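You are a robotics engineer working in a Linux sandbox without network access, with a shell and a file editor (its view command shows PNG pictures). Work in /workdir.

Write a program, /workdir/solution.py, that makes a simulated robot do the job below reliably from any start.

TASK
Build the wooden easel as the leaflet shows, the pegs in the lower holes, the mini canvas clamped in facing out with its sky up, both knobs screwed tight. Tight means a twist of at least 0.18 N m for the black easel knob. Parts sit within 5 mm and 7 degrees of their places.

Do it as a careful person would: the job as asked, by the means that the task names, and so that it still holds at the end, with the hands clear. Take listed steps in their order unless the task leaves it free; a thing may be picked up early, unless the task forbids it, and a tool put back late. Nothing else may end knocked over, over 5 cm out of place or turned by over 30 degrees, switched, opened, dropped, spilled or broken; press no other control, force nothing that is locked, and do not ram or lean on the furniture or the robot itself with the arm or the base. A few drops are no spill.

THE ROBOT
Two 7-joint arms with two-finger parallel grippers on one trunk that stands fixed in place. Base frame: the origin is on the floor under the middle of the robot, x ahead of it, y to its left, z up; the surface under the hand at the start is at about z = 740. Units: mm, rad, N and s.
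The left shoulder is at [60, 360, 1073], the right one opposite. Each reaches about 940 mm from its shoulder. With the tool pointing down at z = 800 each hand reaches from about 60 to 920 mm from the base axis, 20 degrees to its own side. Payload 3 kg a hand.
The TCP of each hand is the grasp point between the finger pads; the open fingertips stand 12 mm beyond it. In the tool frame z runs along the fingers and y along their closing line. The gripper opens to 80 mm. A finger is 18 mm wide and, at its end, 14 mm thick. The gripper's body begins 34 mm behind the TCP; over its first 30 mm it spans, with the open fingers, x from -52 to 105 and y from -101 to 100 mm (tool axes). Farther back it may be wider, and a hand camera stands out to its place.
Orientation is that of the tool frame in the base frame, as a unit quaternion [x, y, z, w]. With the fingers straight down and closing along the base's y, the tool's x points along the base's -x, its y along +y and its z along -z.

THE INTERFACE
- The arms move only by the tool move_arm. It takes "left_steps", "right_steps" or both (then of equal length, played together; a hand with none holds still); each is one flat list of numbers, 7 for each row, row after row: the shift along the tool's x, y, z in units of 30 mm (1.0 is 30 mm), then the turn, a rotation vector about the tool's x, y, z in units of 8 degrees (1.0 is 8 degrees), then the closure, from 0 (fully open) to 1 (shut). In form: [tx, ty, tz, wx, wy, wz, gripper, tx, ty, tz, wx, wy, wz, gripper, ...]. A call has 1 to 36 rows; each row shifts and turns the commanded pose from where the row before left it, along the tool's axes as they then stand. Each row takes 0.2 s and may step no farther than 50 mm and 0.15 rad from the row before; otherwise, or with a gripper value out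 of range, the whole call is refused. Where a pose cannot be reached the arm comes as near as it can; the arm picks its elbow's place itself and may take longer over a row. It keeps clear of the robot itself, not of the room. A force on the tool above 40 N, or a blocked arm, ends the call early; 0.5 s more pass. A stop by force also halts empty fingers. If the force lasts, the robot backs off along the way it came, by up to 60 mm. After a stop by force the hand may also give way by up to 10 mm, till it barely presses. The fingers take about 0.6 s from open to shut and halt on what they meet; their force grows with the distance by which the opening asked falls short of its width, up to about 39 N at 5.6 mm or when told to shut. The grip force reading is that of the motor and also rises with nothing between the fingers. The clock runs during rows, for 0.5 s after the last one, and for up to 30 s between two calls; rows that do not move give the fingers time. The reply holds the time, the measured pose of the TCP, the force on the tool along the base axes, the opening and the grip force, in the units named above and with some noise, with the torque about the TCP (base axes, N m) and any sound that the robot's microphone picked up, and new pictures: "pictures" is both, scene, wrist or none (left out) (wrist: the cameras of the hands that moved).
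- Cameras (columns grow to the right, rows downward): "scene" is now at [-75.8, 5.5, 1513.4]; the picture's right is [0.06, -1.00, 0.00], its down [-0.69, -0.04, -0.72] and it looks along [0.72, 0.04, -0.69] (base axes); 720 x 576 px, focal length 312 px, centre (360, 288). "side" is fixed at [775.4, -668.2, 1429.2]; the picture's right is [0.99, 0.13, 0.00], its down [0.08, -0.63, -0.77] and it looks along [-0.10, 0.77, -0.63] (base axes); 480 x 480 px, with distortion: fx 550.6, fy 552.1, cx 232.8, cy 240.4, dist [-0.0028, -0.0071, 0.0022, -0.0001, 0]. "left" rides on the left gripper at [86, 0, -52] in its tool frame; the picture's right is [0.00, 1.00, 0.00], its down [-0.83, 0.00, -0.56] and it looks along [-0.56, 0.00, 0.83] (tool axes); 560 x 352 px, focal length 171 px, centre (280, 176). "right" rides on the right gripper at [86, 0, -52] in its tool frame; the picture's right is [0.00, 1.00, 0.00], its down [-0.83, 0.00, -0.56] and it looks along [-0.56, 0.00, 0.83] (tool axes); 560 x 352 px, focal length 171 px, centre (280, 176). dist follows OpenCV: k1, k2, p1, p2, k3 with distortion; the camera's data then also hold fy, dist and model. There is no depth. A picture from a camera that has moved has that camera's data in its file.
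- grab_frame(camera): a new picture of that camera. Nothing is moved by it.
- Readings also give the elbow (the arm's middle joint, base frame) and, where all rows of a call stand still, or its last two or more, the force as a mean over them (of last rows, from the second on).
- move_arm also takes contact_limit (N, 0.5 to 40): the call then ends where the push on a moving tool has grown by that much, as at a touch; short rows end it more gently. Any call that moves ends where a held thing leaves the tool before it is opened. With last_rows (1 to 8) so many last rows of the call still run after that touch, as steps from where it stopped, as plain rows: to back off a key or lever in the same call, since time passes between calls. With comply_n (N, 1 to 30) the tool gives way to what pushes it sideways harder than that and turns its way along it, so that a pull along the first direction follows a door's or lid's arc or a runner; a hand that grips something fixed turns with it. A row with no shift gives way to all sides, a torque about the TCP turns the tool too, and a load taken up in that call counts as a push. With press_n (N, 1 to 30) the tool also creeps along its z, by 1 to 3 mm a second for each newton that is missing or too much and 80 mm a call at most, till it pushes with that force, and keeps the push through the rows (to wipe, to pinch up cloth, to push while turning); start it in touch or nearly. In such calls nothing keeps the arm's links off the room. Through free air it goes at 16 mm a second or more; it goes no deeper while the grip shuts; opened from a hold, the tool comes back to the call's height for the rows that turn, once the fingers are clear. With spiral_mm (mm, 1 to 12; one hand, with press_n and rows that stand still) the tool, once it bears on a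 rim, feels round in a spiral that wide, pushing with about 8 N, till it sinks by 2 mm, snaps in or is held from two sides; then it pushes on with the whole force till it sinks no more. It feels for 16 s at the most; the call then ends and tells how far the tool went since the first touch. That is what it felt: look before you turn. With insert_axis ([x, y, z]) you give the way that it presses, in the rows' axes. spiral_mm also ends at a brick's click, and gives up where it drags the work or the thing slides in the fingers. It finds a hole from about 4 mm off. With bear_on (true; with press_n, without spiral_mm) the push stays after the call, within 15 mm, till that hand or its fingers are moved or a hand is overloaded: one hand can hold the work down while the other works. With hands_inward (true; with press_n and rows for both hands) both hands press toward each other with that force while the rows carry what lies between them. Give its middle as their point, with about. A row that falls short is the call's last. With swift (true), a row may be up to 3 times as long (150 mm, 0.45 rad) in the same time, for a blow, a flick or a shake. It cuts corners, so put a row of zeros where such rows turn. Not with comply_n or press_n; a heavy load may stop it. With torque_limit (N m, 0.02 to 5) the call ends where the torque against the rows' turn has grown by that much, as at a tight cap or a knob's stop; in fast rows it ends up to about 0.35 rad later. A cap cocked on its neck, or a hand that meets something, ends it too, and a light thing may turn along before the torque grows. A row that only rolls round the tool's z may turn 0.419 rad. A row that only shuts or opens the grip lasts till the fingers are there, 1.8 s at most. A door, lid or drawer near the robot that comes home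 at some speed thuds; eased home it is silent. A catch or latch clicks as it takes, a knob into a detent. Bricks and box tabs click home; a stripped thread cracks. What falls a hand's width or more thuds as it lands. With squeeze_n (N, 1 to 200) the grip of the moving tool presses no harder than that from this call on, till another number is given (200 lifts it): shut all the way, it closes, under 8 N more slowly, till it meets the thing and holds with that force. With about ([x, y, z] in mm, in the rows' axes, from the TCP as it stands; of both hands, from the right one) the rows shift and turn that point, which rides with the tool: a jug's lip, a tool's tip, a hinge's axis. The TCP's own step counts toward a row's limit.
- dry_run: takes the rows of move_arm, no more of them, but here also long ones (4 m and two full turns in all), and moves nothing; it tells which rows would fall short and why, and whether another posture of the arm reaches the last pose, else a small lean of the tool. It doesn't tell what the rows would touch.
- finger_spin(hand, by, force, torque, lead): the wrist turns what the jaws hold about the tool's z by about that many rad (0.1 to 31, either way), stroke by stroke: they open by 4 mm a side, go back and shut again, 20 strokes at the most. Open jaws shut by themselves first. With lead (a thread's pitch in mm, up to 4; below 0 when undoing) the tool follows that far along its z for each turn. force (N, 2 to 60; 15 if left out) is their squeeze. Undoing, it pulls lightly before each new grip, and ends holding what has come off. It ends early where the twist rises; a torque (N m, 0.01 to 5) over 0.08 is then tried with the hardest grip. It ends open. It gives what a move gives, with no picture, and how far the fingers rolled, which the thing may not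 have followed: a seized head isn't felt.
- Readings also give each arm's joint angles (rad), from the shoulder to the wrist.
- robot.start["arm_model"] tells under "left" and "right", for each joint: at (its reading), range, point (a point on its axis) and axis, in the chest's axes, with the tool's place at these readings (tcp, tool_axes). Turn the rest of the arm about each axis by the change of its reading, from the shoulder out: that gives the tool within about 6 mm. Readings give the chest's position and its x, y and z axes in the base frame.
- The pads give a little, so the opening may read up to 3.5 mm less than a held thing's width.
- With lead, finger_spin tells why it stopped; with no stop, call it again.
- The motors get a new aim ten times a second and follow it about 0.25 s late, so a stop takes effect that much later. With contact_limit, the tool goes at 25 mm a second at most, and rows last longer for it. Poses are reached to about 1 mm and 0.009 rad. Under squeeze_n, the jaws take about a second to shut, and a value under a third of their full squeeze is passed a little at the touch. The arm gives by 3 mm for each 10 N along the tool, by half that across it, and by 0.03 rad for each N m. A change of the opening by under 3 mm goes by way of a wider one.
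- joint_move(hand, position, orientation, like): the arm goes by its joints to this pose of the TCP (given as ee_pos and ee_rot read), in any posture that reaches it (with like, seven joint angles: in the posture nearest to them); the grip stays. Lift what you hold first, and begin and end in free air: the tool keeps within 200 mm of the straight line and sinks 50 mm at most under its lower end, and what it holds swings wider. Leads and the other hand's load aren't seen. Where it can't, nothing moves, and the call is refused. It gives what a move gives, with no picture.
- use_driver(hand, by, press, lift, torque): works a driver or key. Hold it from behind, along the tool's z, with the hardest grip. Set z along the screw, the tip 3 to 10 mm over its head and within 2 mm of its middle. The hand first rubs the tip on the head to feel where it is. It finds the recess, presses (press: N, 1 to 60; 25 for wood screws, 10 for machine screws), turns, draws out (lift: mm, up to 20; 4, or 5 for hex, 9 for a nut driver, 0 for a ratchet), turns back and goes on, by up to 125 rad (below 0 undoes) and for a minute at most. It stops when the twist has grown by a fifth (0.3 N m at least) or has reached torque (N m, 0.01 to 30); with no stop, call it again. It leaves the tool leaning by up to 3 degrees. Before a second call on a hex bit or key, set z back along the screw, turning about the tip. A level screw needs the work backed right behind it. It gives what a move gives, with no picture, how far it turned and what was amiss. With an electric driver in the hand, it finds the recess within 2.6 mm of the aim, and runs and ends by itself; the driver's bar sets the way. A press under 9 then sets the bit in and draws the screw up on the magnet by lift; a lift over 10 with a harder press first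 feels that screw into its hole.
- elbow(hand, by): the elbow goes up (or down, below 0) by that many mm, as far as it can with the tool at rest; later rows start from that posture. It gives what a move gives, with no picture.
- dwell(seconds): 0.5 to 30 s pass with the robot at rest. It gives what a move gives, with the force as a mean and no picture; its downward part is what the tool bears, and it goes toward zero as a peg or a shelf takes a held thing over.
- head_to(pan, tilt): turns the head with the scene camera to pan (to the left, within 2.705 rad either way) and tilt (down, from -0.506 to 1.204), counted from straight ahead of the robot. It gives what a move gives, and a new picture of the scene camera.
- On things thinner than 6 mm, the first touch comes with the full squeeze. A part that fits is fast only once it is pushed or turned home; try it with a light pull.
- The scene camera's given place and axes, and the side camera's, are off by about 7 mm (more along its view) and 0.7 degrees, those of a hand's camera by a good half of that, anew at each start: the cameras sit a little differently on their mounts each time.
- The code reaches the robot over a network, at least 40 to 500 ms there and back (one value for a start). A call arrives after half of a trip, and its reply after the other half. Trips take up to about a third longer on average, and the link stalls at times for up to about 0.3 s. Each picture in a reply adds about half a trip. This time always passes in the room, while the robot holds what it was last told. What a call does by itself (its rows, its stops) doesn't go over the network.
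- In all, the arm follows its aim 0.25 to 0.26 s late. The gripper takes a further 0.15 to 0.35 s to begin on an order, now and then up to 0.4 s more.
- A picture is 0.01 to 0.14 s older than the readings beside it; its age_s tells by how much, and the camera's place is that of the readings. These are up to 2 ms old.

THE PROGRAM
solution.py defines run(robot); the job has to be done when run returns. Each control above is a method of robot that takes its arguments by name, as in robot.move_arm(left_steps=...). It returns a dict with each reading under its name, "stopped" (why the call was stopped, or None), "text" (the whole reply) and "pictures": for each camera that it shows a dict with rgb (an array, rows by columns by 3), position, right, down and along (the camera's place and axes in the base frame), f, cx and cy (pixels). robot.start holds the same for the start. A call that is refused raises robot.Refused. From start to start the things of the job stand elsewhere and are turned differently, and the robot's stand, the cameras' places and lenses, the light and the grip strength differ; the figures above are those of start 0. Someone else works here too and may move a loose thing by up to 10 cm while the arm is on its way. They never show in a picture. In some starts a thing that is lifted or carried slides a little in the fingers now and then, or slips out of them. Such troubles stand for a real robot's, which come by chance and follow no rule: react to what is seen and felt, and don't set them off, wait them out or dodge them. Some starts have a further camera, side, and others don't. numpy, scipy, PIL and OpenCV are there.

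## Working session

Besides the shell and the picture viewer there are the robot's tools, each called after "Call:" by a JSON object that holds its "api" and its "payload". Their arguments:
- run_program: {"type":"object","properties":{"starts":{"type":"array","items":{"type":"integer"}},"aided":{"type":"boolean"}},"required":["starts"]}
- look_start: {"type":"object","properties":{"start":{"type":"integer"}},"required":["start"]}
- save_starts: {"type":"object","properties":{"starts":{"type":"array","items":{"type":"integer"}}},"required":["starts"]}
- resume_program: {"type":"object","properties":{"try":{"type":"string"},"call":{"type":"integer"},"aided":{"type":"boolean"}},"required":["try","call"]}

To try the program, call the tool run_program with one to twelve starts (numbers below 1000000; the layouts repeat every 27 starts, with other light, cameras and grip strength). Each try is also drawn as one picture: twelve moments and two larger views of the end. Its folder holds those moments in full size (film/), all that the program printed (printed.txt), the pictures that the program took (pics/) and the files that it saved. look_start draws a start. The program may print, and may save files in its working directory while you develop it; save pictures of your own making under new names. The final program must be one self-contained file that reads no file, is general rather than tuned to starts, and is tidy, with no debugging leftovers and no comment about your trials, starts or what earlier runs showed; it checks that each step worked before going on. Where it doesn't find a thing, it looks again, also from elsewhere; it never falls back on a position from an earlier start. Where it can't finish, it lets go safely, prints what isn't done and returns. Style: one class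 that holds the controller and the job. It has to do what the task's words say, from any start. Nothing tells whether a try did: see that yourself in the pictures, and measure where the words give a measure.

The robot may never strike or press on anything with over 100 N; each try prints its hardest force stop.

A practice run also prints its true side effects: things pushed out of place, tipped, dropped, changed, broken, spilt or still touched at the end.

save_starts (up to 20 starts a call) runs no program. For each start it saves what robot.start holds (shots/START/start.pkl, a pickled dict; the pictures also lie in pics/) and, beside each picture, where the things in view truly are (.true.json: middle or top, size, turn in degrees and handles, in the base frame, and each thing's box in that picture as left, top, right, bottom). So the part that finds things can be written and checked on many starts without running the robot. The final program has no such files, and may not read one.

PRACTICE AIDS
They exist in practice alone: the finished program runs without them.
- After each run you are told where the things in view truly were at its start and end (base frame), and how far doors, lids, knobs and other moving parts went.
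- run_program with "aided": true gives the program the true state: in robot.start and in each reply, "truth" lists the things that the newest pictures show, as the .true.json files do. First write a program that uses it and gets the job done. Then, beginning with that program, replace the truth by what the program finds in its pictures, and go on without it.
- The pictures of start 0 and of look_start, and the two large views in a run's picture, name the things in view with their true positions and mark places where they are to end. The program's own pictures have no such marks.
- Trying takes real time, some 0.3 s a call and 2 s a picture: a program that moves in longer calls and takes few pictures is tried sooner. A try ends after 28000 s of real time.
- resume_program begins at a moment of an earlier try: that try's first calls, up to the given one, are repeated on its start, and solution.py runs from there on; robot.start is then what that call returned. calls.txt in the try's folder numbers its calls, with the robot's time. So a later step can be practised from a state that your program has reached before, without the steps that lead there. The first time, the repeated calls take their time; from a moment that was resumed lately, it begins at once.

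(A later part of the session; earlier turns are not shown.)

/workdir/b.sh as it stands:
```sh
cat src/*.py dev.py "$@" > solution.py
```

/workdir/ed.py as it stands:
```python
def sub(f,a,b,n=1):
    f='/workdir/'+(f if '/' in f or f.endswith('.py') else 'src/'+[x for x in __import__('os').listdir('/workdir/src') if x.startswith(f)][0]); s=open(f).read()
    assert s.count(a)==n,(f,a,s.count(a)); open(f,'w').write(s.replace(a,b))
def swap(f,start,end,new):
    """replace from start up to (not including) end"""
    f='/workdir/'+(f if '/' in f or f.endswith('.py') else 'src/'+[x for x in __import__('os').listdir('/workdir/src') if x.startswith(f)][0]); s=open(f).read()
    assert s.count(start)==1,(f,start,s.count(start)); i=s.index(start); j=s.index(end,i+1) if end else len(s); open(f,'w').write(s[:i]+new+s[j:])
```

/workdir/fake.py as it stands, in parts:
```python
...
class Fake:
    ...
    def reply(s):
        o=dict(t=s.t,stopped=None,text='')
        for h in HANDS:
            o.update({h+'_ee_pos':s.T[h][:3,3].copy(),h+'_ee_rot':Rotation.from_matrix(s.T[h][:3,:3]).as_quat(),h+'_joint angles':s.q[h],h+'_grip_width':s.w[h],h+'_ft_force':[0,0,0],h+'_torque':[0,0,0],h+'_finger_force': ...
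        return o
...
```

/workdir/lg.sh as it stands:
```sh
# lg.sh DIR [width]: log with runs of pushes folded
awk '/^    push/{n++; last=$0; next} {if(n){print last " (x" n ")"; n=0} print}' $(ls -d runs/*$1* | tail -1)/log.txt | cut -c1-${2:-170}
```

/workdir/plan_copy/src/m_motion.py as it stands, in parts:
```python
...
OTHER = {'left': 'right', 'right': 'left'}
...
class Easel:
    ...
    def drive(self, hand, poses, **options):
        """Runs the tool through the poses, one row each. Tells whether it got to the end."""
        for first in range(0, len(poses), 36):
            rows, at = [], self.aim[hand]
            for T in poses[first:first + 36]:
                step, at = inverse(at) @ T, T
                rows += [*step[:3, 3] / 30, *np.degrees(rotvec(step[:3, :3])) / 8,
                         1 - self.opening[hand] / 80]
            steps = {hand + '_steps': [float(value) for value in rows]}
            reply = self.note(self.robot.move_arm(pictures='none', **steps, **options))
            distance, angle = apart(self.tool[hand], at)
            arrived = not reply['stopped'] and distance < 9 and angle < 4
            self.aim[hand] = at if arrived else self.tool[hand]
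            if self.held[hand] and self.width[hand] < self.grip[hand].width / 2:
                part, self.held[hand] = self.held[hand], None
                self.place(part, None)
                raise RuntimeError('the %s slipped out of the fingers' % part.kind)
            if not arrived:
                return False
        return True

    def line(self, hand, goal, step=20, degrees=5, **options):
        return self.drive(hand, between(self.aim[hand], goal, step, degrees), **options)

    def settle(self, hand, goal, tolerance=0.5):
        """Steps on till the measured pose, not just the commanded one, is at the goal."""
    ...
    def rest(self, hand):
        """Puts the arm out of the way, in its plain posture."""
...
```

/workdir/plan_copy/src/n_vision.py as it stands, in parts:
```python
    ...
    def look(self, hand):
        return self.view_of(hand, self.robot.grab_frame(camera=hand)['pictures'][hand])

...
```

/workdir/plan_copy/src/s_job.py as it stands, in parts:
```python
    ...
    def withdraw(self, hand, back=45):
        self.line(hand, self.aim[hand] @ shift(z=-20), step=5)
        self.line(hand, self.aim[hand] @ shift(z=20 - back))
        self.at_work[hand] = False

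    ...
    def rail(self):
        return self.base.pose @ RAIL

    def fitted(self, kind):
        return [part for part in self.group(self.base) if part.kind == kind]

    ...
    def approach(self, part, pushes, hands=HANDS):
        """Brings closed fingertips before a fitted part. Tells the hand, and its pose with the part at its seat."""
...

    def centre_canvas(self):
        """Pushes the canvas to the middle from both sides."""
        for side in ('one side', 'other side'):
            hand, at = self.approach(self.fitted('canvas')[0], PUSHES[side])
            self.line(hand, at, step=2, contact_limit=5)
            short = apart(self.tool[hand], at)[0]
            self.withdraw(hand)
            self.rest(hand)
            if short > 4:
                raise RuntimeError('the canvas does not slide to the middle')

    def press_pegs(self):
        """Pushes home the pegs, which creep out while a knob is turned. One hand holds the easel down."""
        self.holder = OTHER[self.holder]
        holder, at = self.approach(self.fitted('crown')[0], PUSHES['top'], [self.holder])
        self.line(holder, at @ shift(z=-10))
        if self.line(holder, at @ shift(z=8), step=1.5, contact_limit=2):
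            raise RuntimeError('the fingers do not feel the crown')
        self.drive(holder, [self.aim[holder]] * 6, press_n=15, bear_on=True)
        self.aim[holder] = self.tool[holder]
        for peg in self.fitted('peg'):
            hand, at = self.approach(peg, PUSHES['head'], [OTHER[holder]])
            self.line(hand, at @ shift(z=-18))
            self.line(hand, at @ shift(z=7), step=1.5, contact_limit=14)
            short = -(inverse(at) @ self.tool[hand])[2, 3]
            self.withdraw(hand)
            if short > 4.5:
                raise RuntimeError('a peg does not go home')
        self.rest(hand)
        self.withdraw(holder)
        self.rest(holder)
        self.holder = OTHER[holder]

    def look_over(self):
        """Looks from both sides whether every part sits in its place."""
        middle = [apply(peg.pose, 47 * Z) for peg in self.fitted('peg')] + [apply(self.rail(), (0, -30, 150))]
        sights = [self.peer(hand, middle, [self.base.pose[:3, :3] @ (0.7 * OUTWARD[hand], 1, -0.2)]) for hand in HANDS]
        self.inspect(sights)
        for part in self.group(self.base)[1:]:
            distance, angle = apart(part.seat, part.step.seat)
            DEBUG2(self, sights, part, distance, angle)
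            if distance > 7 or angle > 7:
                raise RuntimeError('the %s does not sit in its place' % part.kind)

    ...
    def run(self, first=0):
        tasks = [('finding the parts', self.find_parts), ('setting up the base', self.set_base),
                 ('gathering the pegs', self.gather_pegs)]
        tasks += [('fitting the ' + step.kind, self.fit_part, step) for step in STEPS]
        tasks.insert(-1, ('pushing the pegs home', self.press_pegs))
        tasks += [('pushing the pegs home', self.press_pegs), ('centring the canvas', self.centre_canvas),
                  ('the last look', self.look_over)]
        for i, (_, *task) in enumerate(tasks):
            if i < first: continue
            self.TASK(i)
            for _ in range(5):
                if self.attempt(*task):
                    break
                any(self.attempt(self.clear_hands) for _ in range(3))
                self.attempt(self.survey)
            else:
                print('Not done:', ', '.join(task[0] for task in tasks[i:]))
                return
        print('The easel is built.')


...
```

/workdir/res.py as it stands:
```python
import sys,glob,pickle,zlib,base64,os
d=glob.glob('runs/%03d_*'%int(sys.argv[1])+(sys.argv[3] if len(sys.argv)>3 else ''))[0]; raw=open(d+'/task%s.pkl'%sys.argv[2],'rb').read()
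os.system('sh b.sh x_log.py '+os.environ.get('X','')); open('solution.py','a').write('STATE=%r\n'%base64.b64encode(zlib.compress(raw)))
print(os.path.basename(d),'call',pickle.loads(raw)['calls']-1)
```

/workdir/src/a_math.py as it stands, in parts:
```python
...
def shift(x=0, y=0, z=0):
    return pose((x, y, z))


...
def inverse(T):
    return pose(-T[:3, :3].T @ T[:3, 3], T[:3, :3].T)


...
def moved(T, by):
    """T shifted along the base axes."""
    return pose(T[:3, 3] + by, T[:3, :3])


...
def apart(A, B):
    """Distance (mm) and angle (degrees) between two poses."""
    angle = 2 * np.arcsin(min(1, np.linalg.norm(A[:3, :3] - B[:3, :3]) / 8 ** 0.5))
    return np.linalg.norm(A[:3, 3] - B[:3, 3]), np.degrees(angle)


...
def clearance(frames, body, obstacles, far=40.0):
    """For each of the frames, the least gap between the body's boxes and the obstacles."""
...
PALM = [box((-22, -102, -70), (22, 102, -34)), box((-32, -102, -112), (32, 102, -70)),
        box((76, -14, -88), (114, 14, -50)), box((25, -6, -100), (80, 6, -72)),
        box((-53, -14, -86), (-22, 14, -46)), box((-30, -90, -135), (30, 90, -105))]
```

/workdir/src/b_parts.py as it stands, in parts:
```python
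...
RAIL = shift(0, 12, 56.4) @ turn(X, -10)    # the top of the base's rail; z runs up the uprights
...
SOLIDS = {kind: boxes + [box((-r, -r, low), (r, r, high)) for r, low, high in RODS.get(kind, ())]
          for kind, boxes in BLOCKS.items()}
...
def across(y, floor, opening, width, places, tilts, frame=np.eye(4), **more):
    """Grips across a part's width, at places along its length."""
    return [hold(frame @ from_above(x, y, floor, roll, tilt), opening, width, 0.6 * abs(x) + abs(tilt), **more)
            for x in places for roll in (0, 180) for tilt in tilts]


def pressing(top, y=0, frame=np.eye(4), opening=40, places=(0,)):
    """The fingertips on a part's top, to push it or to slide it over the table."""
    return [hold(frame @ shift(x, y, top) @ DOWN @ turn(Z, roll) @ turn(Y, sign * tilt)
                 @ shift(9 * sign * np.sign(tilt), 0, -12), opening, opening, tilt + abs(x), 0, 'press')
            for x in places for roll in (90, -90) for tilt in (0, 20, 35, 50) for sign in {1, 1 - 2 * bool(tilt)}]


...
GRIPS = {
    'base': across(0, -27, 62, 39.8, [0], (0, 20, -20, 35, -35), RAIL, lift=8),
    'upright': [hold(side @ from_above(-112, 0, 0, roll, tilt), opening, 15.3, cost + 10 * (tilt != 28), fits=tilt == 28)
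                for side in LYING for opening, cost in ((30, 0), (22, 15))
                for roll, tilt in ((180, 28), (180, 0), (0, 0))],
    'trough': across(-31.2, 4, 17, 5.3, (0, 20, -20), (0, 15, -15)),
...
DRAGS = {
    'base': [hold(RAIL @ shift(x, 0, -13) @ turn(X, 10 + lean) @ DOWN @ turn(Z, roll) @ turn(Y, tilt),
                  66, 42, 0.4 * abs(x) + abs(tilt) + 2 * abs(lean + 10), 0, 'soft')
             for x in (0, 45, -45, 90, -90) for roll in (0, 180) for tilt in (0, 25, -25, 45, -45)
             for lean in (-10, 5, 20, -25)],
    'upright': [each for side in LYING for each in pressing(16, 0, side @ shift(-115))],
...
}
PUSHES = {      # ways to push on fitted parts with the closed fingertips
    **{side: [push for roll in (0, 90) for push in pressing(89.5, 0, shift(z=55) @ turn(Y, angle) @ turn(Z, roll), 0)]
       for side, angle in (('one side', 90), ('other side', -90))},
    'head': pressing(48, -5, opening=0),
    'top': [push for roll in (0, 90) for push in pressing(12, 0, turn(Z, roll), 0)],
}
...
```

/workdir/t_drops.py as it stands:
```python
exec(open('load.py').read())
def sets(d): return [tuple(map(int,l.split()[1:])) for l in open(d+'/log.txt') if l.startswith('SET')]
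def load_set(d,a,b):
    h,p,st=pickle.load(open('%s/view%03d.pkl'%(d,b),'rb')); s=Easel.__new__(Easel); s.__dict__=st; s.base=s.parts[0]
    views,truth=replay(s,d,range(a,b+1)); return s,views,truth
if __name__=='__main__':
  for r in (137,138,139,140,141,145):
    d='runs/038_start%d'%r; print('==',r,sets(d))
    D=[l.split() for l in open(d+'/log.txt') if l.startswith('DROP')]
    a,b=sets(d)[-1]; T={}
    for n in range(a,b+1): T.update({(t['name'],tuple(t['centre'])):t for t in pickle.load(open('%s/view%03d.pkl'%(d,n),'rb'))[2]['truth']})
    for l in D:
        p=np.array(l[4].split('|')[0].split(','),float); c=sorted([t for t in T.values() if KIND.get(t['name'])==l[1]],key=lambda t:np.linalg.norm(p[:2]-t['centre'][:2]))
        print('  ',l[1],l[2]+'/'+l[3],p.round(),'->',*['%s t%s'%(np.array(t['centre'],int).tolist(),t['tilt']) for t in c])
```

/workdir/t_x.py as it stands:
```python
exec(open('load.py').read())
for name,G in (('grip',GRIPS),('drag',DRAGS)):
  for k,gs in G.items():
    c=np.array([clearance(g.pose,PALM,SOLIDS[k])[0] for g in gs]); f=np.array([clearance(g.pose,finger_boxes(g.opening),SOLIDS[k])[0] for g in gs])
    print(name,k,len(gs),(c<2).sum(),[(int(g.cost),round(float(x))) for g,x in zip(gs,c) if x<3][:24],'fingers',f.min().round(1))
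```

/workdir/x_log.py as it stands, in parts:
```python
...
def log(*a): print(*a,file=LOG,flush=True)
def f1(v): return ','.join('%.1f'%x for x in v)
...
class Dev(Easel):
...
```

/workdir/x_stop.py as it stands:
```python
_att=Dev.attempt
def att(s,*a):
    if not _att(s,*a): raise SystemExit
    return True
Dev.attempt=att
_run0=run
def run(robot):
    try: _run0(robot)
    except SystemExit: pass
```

View /workdir/v/a.png

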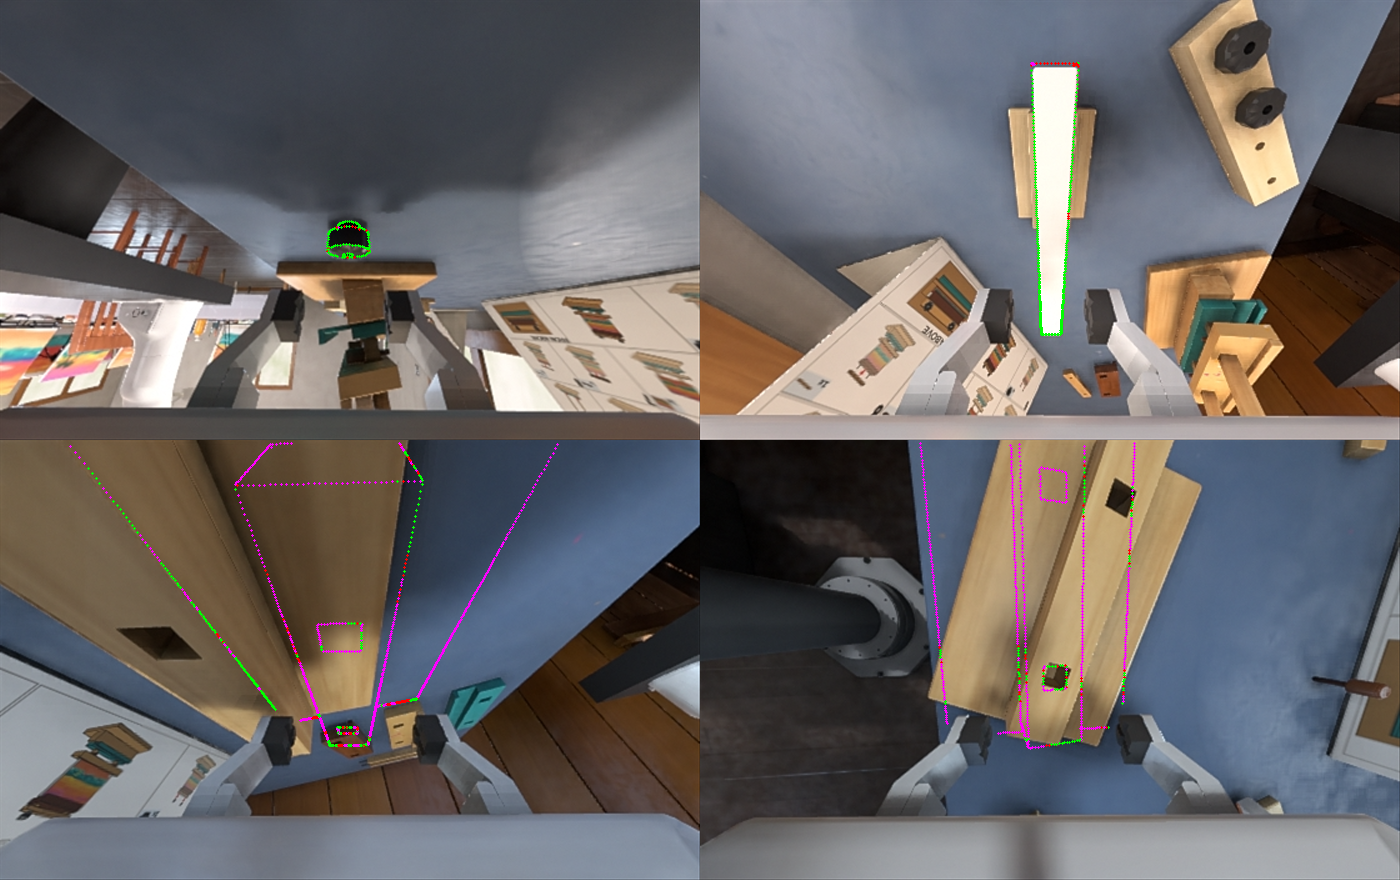

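```bash
cd /workdir; export OMP_NUM_THREADS=1 OPENBLAS_NUM_THREADS=1; cat > x_peg.py <<'E'
def press_pegs(self):
    self.holder = OTHER[self.holder]
    holder, at = self.approach(self.fitted('crown')[0], PUSHES['top'], [self.holder])
    self.line(holder, at @ shift(z=-10))
    self.line(holder, at @ shift(z=8), step=1.5, contact_limit=2)
    self.drive(holder, [self.aim[holder]] * 6, press_n=15, bear_on=True)
    self.aim[holder] = self.tool[holder]
    for peg,slopes in zip(self.fitted('peg'),[(0,0,0,0.4,0.4),(0.4,0.4,0,0)]):
        hand, at = self.approach(peg, PUSHES['head'], [OTHER[holder]])
        up=self.rail()[:3,2]
        self.line(hand, at @ shift(z=-18))
        for slope in slopes:
            self.settle(hand, moved(at @ shift(z=-9), -4*slope*up))
            self.line(hand, moved(at @ shift(z=7),12*slope*up), step=1.5, contact_limit=14)
            log('slope',slope,f1((inverse(self.rail())@self.tool[hand])[:3,3]-(inverse(self.rail())@at)[:3,3]),f1(self.reply[hand+'_ft_force']))
            self.look(hand); log('    ',[(t['centre'],t['tilt']) for t in self.truth if t['name'] in('ledge peg','easel base','canvas ledge')])
        self.withdraw(hand)
    raise SystemExit
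Dev.press_pegs=press_pegs
E
X="x_peg.py x_stop.py" python res.py 39 15 start168
```

```text
039_start168 call 648
```

Call:
{"api": "resume_program", "payload": {"try": "039_start168", "call": 648, "aided": true}}

```text
start 168: the program ran to its end; ended at 1646 s after 72 calls; force stops 0; side effects: ez crown is still touched; picture: runs/040_start168/film.png
truly, at the start (base frame, mm): easel base middle [795.0, 28.0, 770.0], turned 91.0 degrees; easel upright middle [575.0, 24.0, 748.0], turned 99.0 degrees; ledge peg middle [773.0, -164.0, 764.0], turned -67.0 degrees; easel upright middle [628.0, 0.0, 748.0], turned 90.0 degrees; ledge peg middle [720.0, -134.0, 764.0], turned -174.0 degrees; brush trough middle [617.0, 289.0, 747.0], turned 88.0 degrees; canvas ledge middle [707.0, 285.0, 751.0], turned -91.0 degrees; dark canvas clamp middle [778.0, 270.0, 751.0], turned -90.0 degrees; crown rail middle [858.0, 294.0, 746.0], turned 100.0 degrees; mini canvas middle [795.0, -309.0, 815.0], turned -103.0 degrees; black easel knob middle [625.0, -336.0, 782.0], turned -61.0 degrees; black easel knob middle [649.0, -378.0, 782.0], turned -61.0 degrees; fittings block middle [616.0, -318.0, 760.0], turned -61.0 degrees; slotted canvas block middle [795.0, -309.0, 757.0], turned -103.0 degrees; black canvas cradle middle [632.0, -517.0, 748.0], turned -90.0 degrees
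truly, at the end (base frame, mm): easel base middle [611.0, -8.0, 770.0], turned -91.0 degrees; easel upright middle [640.0, 51.0, 895.0], turned -92.0 degrees; ledge peg middle [624.0, 52.0, 828.0], turned -60.0 degrees; easel upright middle [639.0, -68.0, 895.0], turned -90.0 degrees; ledge peg middle [621.0, -67.0, 828.0], turned 66.0 degrees; brush trough middle [608.0, -8.0, 806.0], turned -91.0 degrees; canvas ledge middle [622.0, -8.0, 847.0], turned -90.0 degrees; dark canvas clamp middle [644.0, -9.0, 981.0], turned -91.0 degrees; crown rail middle [658.0, -9.0, 1006.0], turned 90.0 degrees; mini canvas middle [626.0, -8.0, 915.0], turned -90.0 degrees; black easel knob middle [661.0, 51.0, 1021.0], turned -113.0 degrees; black easel knob middle [660.0, -68.0, 1021.0], turned -55.0 degrees; fittings block middle [616.0, -318.0, 760.0], turned -61.0 degrees; leaflet middle [1032.0, -29.0, 873.0], turned -83.0 degrees; slotted canvas block middle [795.0, -309.0, 757.0], turned -103.0 degrees
```

```bash
cd /workdir; sh lg.sh 040_ 230
```

```text
  inspect v121 m8.5 base d2.7,0.1 e-1.8,0.8,-0.1 y0.7 t0/0 lean -0.5,-0.5 -0.5,-1.8
  inspect v123 m8.9 base d0.8,0.3 e-1.8,-0.1,-0.1 y0.5 t0/0 lean -0.1,-0.7 0.4,-0.5
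slope 0 -1.2,-5.5,-0.1 -0.9,-0.4,-0.1
     [([611.0, -8.0, 770.0], 0), ([618.0, 52.0, 829.0], 85), ([617.0, -67.0, 829.0], 85), ([622.0, -8.0, 846.0], 10)]
slope 0 -0.4,-3.2,-0.9 -0.5,0.0,0.0
     [([611.0, -8.0, 770.0], 0), ([618.0, 52.0, 829.0], 85), ([620.0, -67.0, 829.0], 85), ([622.0, -8.0, 846.0], 10)]
slope 0 -0.7,-0.3,0.2 -0.2,0.5,0.7
     [([611.0, -8.0, 770.0], 0), ([618.0, 52.0, 829.0], 85), ([623.0, -68.0, 828.0], 85), ([622.0, -8.0, 847.0], 10)]
slope 0.4 1.3,1.1,3.1 -12.5,-3.5,2.1
     [([611.0, -8.0, 770.0], 0), ([617.0, 52.0, 829.0], 86), ([624.0, -67.0, 828.0], 81), ([622.0, -8.0, 846.0], 12)]
slope 0.4 -0.5,1.3,2.8 -12.0,-2.5,-0.8
     [([611.0, -8.0, 770.0], 0), ([617.0, 52.0, 829.0], 85), ([624.0, -67.0, 828.0], 80), ([622.0, -8.0, 847.0], 10)]
  inspect v130 m8.6 base d0.4,0.0 e-1.8,0.3,-0.1 y0.5 t0/0 lean 0.2,-0.2 1.0,-0.7
slope 0.4 0.7,1.3,2.5 -11.1,-2.1,-0.1
     [([611.0, -8.0, 770.0], 0), ([625.0, 52.0, 828.0], 81), ([622.0, -67.0, 828.0], 85), ([622.0, -8.0, 847.0], 10)]
slope 0.4 -2.0,1.2,2.4 -10.6,-2.0,4.0
     [([611.0, -8.0, 770.0], 0), ([625.0, 52.0, 828.0], 81), ([622.0, -67.0, 828.0], 85), ([622.0, -8.0, 847.0], 10)]
slope 0 0.4,0.8,-0.7 -0.8,0.0,0.8
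     [([611.0, -8.0, 770.0], 0), ([625.0, 52.0, 828.0], 82), ([622.0, -67.0, 828.0], 85), ([622.0, -8.0, 847.0], 10)]
slope 0 -1.0,0.8,1.3 -3.1,-0.7,1.2
     [([611.0, -8.0, 770.0], 0), ([624.0, 52.0, 828.0], 82), ([622.0, -67.0, 828.0], 85), ([622.0, -8.0, 847.0], 9)]
```

```bash
cd /workdir; export OMP_NUM_THREADS=1 OPENBLAS_NUM_THREADS=1; rm -rf plan_copy; cp -r src src_old9; python - <<'E'
from ed import *
swap('s_',"    def centre_canvas(self):","    def look_over(self):",'''    def centre_canvas(self):
        """Pushes the canvas to the middle from both sides."""
        for side in ('one side', 'other side'):
            hand, at = self.approach(self.fitted('canvas')[0], PUSHES[side])
            if self.line(hand, at @ shift(z=-5), step=2, contact_limit=5):
                self.aim[hand] = self.tool[hand]
                self.line(hand, at, step=1.5, contact_limit=5)
            short = apart(self.tool[hand], at)[0]
            self.withdraw(hand)
            self.rest(hand)
            if short > 4:
                raise RuntimeError('the canvas does not slide to the middle')

    def press_peg(self, peg, hand, slope):
        """Taps a peg home. A rising push frees one that the ledge's weight has jammed."""
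        hand, at = self.approach(peg, PUSHES['head'], [hand])
        rise = slope * self.rail()[:3, 2]
        self.line(hand, at @ shift(z=-18))
        for _ in range(4):
            self.aim[hand] = self.tool[hand]
            self.line(hand, moved(at @ shift(z=-10), -4 * rise))
            self.line(hand, moved(at @ shift(z=6), 10 * rise), step=1.5, contact_limit=12)
            short = -(inverse(at) @ self.tool[hand])[2, 3]
            if short < 1.5:
                break
        self.withdraw(hand)
        if short > 4.5:
            raise RuntimeError('a peg does not go home')

    def press_pegs(self, *slopes):
        """Pushes home the pegs, which creep out while a knob is turned. One hand holds the easel down."""
        self.holder = OTHER[self.holder]
        holder, at = self.approach(self.fitted('crown')[0], PUSHES['top'], [self.holder])
        self.line(holder, at @ shift(z=-10))
        if self.line(holder, at @ shift(z=8), step=1.5, contact_limit=2):
            raise RuntimeError('the fingers do not feel the crown')
        self.drive(holder, [self.aim[holder]] * 6, press_n=15, bear_on=True)
        self.aim[holder] = self.tool[holder]
        for slope, peg in itertools.product(slopes, self.fitted('peg')):
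            self.press_peg(peg, OTHER[holder], slope)
        self.rest(OTHER[holder])
        self.withdraw(holder)
        self.rest(holder)
        self.holder = OTHER[holder]

''')
sub('s_',"tasks.insert(-1, ('pushing the pegs home', self.press_pegs))","tasks.insert(-1, ('pushing the pegs home', self.press_pegs, 0.3))")
sub('s_',"""tasks += [('pushing the pegs home', self.press_pegs), ('centring the canvas', self.centre_canvas),
""","""tasks += [('centring the canvas', self.centre_canvas), ('pushing the pegs home', self.press_pegs, 0.3, 0),
""")
sub('b_',"pressing(89.5, 0,","pressing(90, 0,")
sub('b_',"""PUSHES = {      # ways""","""for table in (GRIPS, DRAGS):     # the hand's body has to stay clear of the part
    table.update({kind: [grip for grip in grips if clearance(grip.pose, PALM, SOLIDS[kind])[0] > 1.5]
                  for kind, grips in table.items()})
PUSHES = {      # ways""")
sub('b_',"""    'base': across(0, -27, 62, 39.8, [0], (0, 20, -20, 35, -35), RAIL, lift=8),""",
"""    'base': across(0, -27, 62, 39.8, [0], (0, 20, -20), RAIL, lift=8)
    + across(0, -21, 62, 39.8, [0], (35, -35), RAIL, lift=8),""")
E
python t_x.py | head -3; sed -n 95,108p src/b_parts.py
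```

```text
grip base 8 2 [(20, 2), (20, 2), (35, 3), (35, 3)] fingers 7.4
grip upright 24 0 [] fingers 3.0
grip trough 18 0 [] fingers 1.4
    'peg': [], 'knob': circle(3, shift(z=20)),
}


def edge_points(kind, eye, spacing):
    """Points on a part's edges, as seen from eye, with the edges' directions."""
    edges = list(EDGES[kind])
    for radius, low, high in RODS.get(kind, ()):
        toward = np.degrees(np.arctan2(eye[1], eye[0]))
        aside = np.degrees(np.arccos(min(1, radius / np.hypot(*eye[:2]))))
        edges += [apply(turn(Z, toward + side * aside), [(radius, 0, low), (radius, 0, high)])
                  for side in (1, -1)]
        for z, faces in ((low, eye[2] < low), (high, eye[2] > high)):
            edges += [(a, b) for a, b in circle(radius, shift(z=z))
```

```bash
cd /workdir; grep -H "TROUBLE.*slipped" runs/*/log.txt | sed 's/runs\///; s/\/log.txt:TROUBLE//; s/out of the fingers//; s/>go>go>drive>drive//; s/>drive>drive//' | cut -c1-130; ls -d runs/*/ | wc -l; export OMP_NUM_THREADS=1; python t_drops.py | cut -c1-150
```

```text
029_start64 c87 the base slipped  @ clear_hands>carry>travel>drive
030_start83 c61 the peg slipped  @ set_base>clear_site><genexpr>>put_aside>relocate>set_down>push>push>line
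030_start83 c234 the peg slipped  @ fit_part>carry>travel
030_start89 c57 the upright slipped  @ set_base>clear_site><genexpr>>put_aside>relocate>take>take>line
030_start89 c189 the upright slipped  @ fit_part>carry>travel
030_start89 c337 the peg slipped  @ fit_part>take>take>line
030_start89 c515 the ledge slipped  @ fit_part>carry>travel
031_start111 c352 the crown slipped  @ fit_part>carry>travel
031_start119 c58 the upright slipped  @ set_base>clear_site><genexpr>>put_aside>relocate>take>take>line
038_start137 c242 the trough slipped  @ drop>take>take>line
038_start137 c308 the crown slipped  @ drop>take>take>line
038_start139 c242 the trough slipped  @ drop>take>take>line
038_start145 c39 the upright slipped  @ set_base>clear_site><genexpr>>put_aside>relocate>carry>travel
039_start166 c55 the upright slipped  @ set_base>clear_site><genexpr>>put_aside>relocate>carry>travel
039_start166 c403 the peg slipped  @ fit_part>carry>travel
039_start167 c102 the upright slipped  @ set_base>clear_site><genexpr>>put_aside>relocate>take>take>line
039_start167 c686 the crown slipped  @ fit_part>carry>travel
94
== 137 [(32, 43), (50, 61), (68, 79)]
   peg 29/30 [601. -99. 852.] -> [696, -353, 7] t90 [706, -414, 747] t90
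   knob 17/36 [ 631. -274. 1039.] -> [614, -312, 782] t0 [769, -177, 750] t180
   canvas 5/13 [ 756. -206.  878.] -> [681, -198, 775] t64
   upright 8/28 [546. 537. 942.] -> [676, 518, 748] t90 [679, 473, 759] t96
   peg 2/63 [ 716. -401.  840.] -> [706, -414, 747] t90 [696, -353, 7] t90
   knob 0/49 [ 613. -313.  816.] -> [614, -312, 782] t0 [769, -177, 750] t180
   ledge 7/20 [696. 218. 965.] -> [697, 217, 751] t0
   clamp 10/21 [ 773.  218. 1032.] -> [747, 184, 760] t21
== 138 [(77, 87), (92, 102)]
   peg 31/31 [602. -69. 832.] -> [533, -69, 765] t90 [547, -207, 764] t0
   ledge 10/24 [ 700.  287. 1055.] -> [704, 288, 751] t0
   knob 18/23 [ 653. -152. 1078.] -> [676, 20, 771] t90 [616, -325, 784] t19
   canvas 3/24 [ 698. -317.  865.] -> [655, -369, 783] t77
   peg 0/39 [ 548. -210.  785.] -> [547, -207, 764] t0 [533, -69, 765] t90
   clamp 3/25 [782. 261. 852.] -> [762, 266, 751] t0
== 139 [(30, 41), (48, 59), (64, 75)]
   upright 27/31 [616.  -0. 855.] -> [730, -202, 748] t90 [675, 521, 748] t90
   peg 14/30 [ 680. -147.  852.] -> [773, -155, 747] t90 [570, -381, 764] t0
   knob 0/30 [ 676. -361.  817.] -> [676, -364, 782] t0 [648, -324, 782] t0
   canvas 16/17 [620. -32. 879.] -> [735, -35, 760] t101
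   upright 4/25 [547. 519. 899.] -> [675, 521, 748] t90 [730, -202, 748] t90
   peg 0/20 [ 568. -379.  785.] -> [570, -381, 764] t0 [773, -155, 747] t90
   knob 5/40 [ 650. -324.  954.] -> [648, -324, 782] t0 [676, -364, 782] t0
   ledge 8/21 [701. 295. 991.] -> [706, 295, 751] t0
   clamp 0/21 [796. 284. 785.] -> [803, 285, 751] t0
== 140 [(50, 60), (65, 76)]
   peg 22/44 [ 547. -283.  847.] -> [433, -300, 7] t90 [589, -106, 765] t90
   ledge 22/24 [ 657.  -11. 1079.] -> [617, -10, 823] t9
   knob 0/30 [ 651. -359.  817.] -> [652, -359, 782] t0 [588, -344, 750] t0
   canvas 8/23 [ 678. -287.  976.] -> [743, -226, 781] t84
   peg 19/31 [ 570. -134.  860.] -> [589, -106, 765] t90 [433, -300, 7] t90
   clamp 14/25 [ 748.  222. 1072.] -> [743, 164, 751] t0
   knob 3/51 [ 608. -316.  888.] -> [588, -344, 750] t0 [652, -359, 782] t0
== 141 [(32, 43), (49, 60), (66, 77)]
   upright 7/31 [545. 556. 950.] -> [674, 525, 748] t90 [671, 505, 748] t90
   peg 30/43 [ 592. -201.  858.] -> [657, -285, 7] t90 [664, -319, 747] t90
   knob 18/19 [ 668. -101. 1040.] -> [652, 18, 768] t180 [688, -373, 750] t180
   canvas 8/16 [ 723. -193.  876.] -> [828, -188, 769] t97
   knob 11/26 [ 633. -279. 1036.] -> [688, -373, 750] t180 [652, 18, 768] t180
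   trough 34/36 [ 651.   16. 1041.] -> [718, -24, 757] t18
   ledge 0/21 [707. 282. 787.] -> [708, 283, 751] t0
   crown 19/23 [ 678.   95. 1039.] -> [656, 79, 771] t166
== 145 [(42, 53), (60, 71), (78, 89)]
   upright 28/31 [621. -35. 856.] -> [767, -126, 758] t95 [672, 520, 748] t90
   peg 0/30 [ 612. -250.  786.] -> [609, -250, 764] t0 [570, -51, 765] t90
   knob 28/32 [ 641. -115. 1038.] -> [745, -255, 750] t0 [619, -372, 753] t90
   canvas 14/16 [636. -55. 879.] -> [726, -20, 770] t100
   upright 5/25 [542. 520. 928.] -> [672, 520, 748] t90 [767, -126, 758] t95
   peg 13/22 [639. -49. 854.] -> [570, -51, 765] t90 [609, -250, 764] t0
   knob 2/26 [ 637. -361.  860.] -> [619, -372, 753] t90 [745, -255, 750] t0
   trough 6/22 [581. 307. 942.] -> [583, 308, 747] t0
   ledge 0/21 [677. 281. 785.] -> [676, 283, 751] t0
   clamp 0/21 [765. 299. 785.] -> [764, 300, 751] t0
   crown 0/22 [858. 280. 785.] -> [832, 282, 746] t0
```

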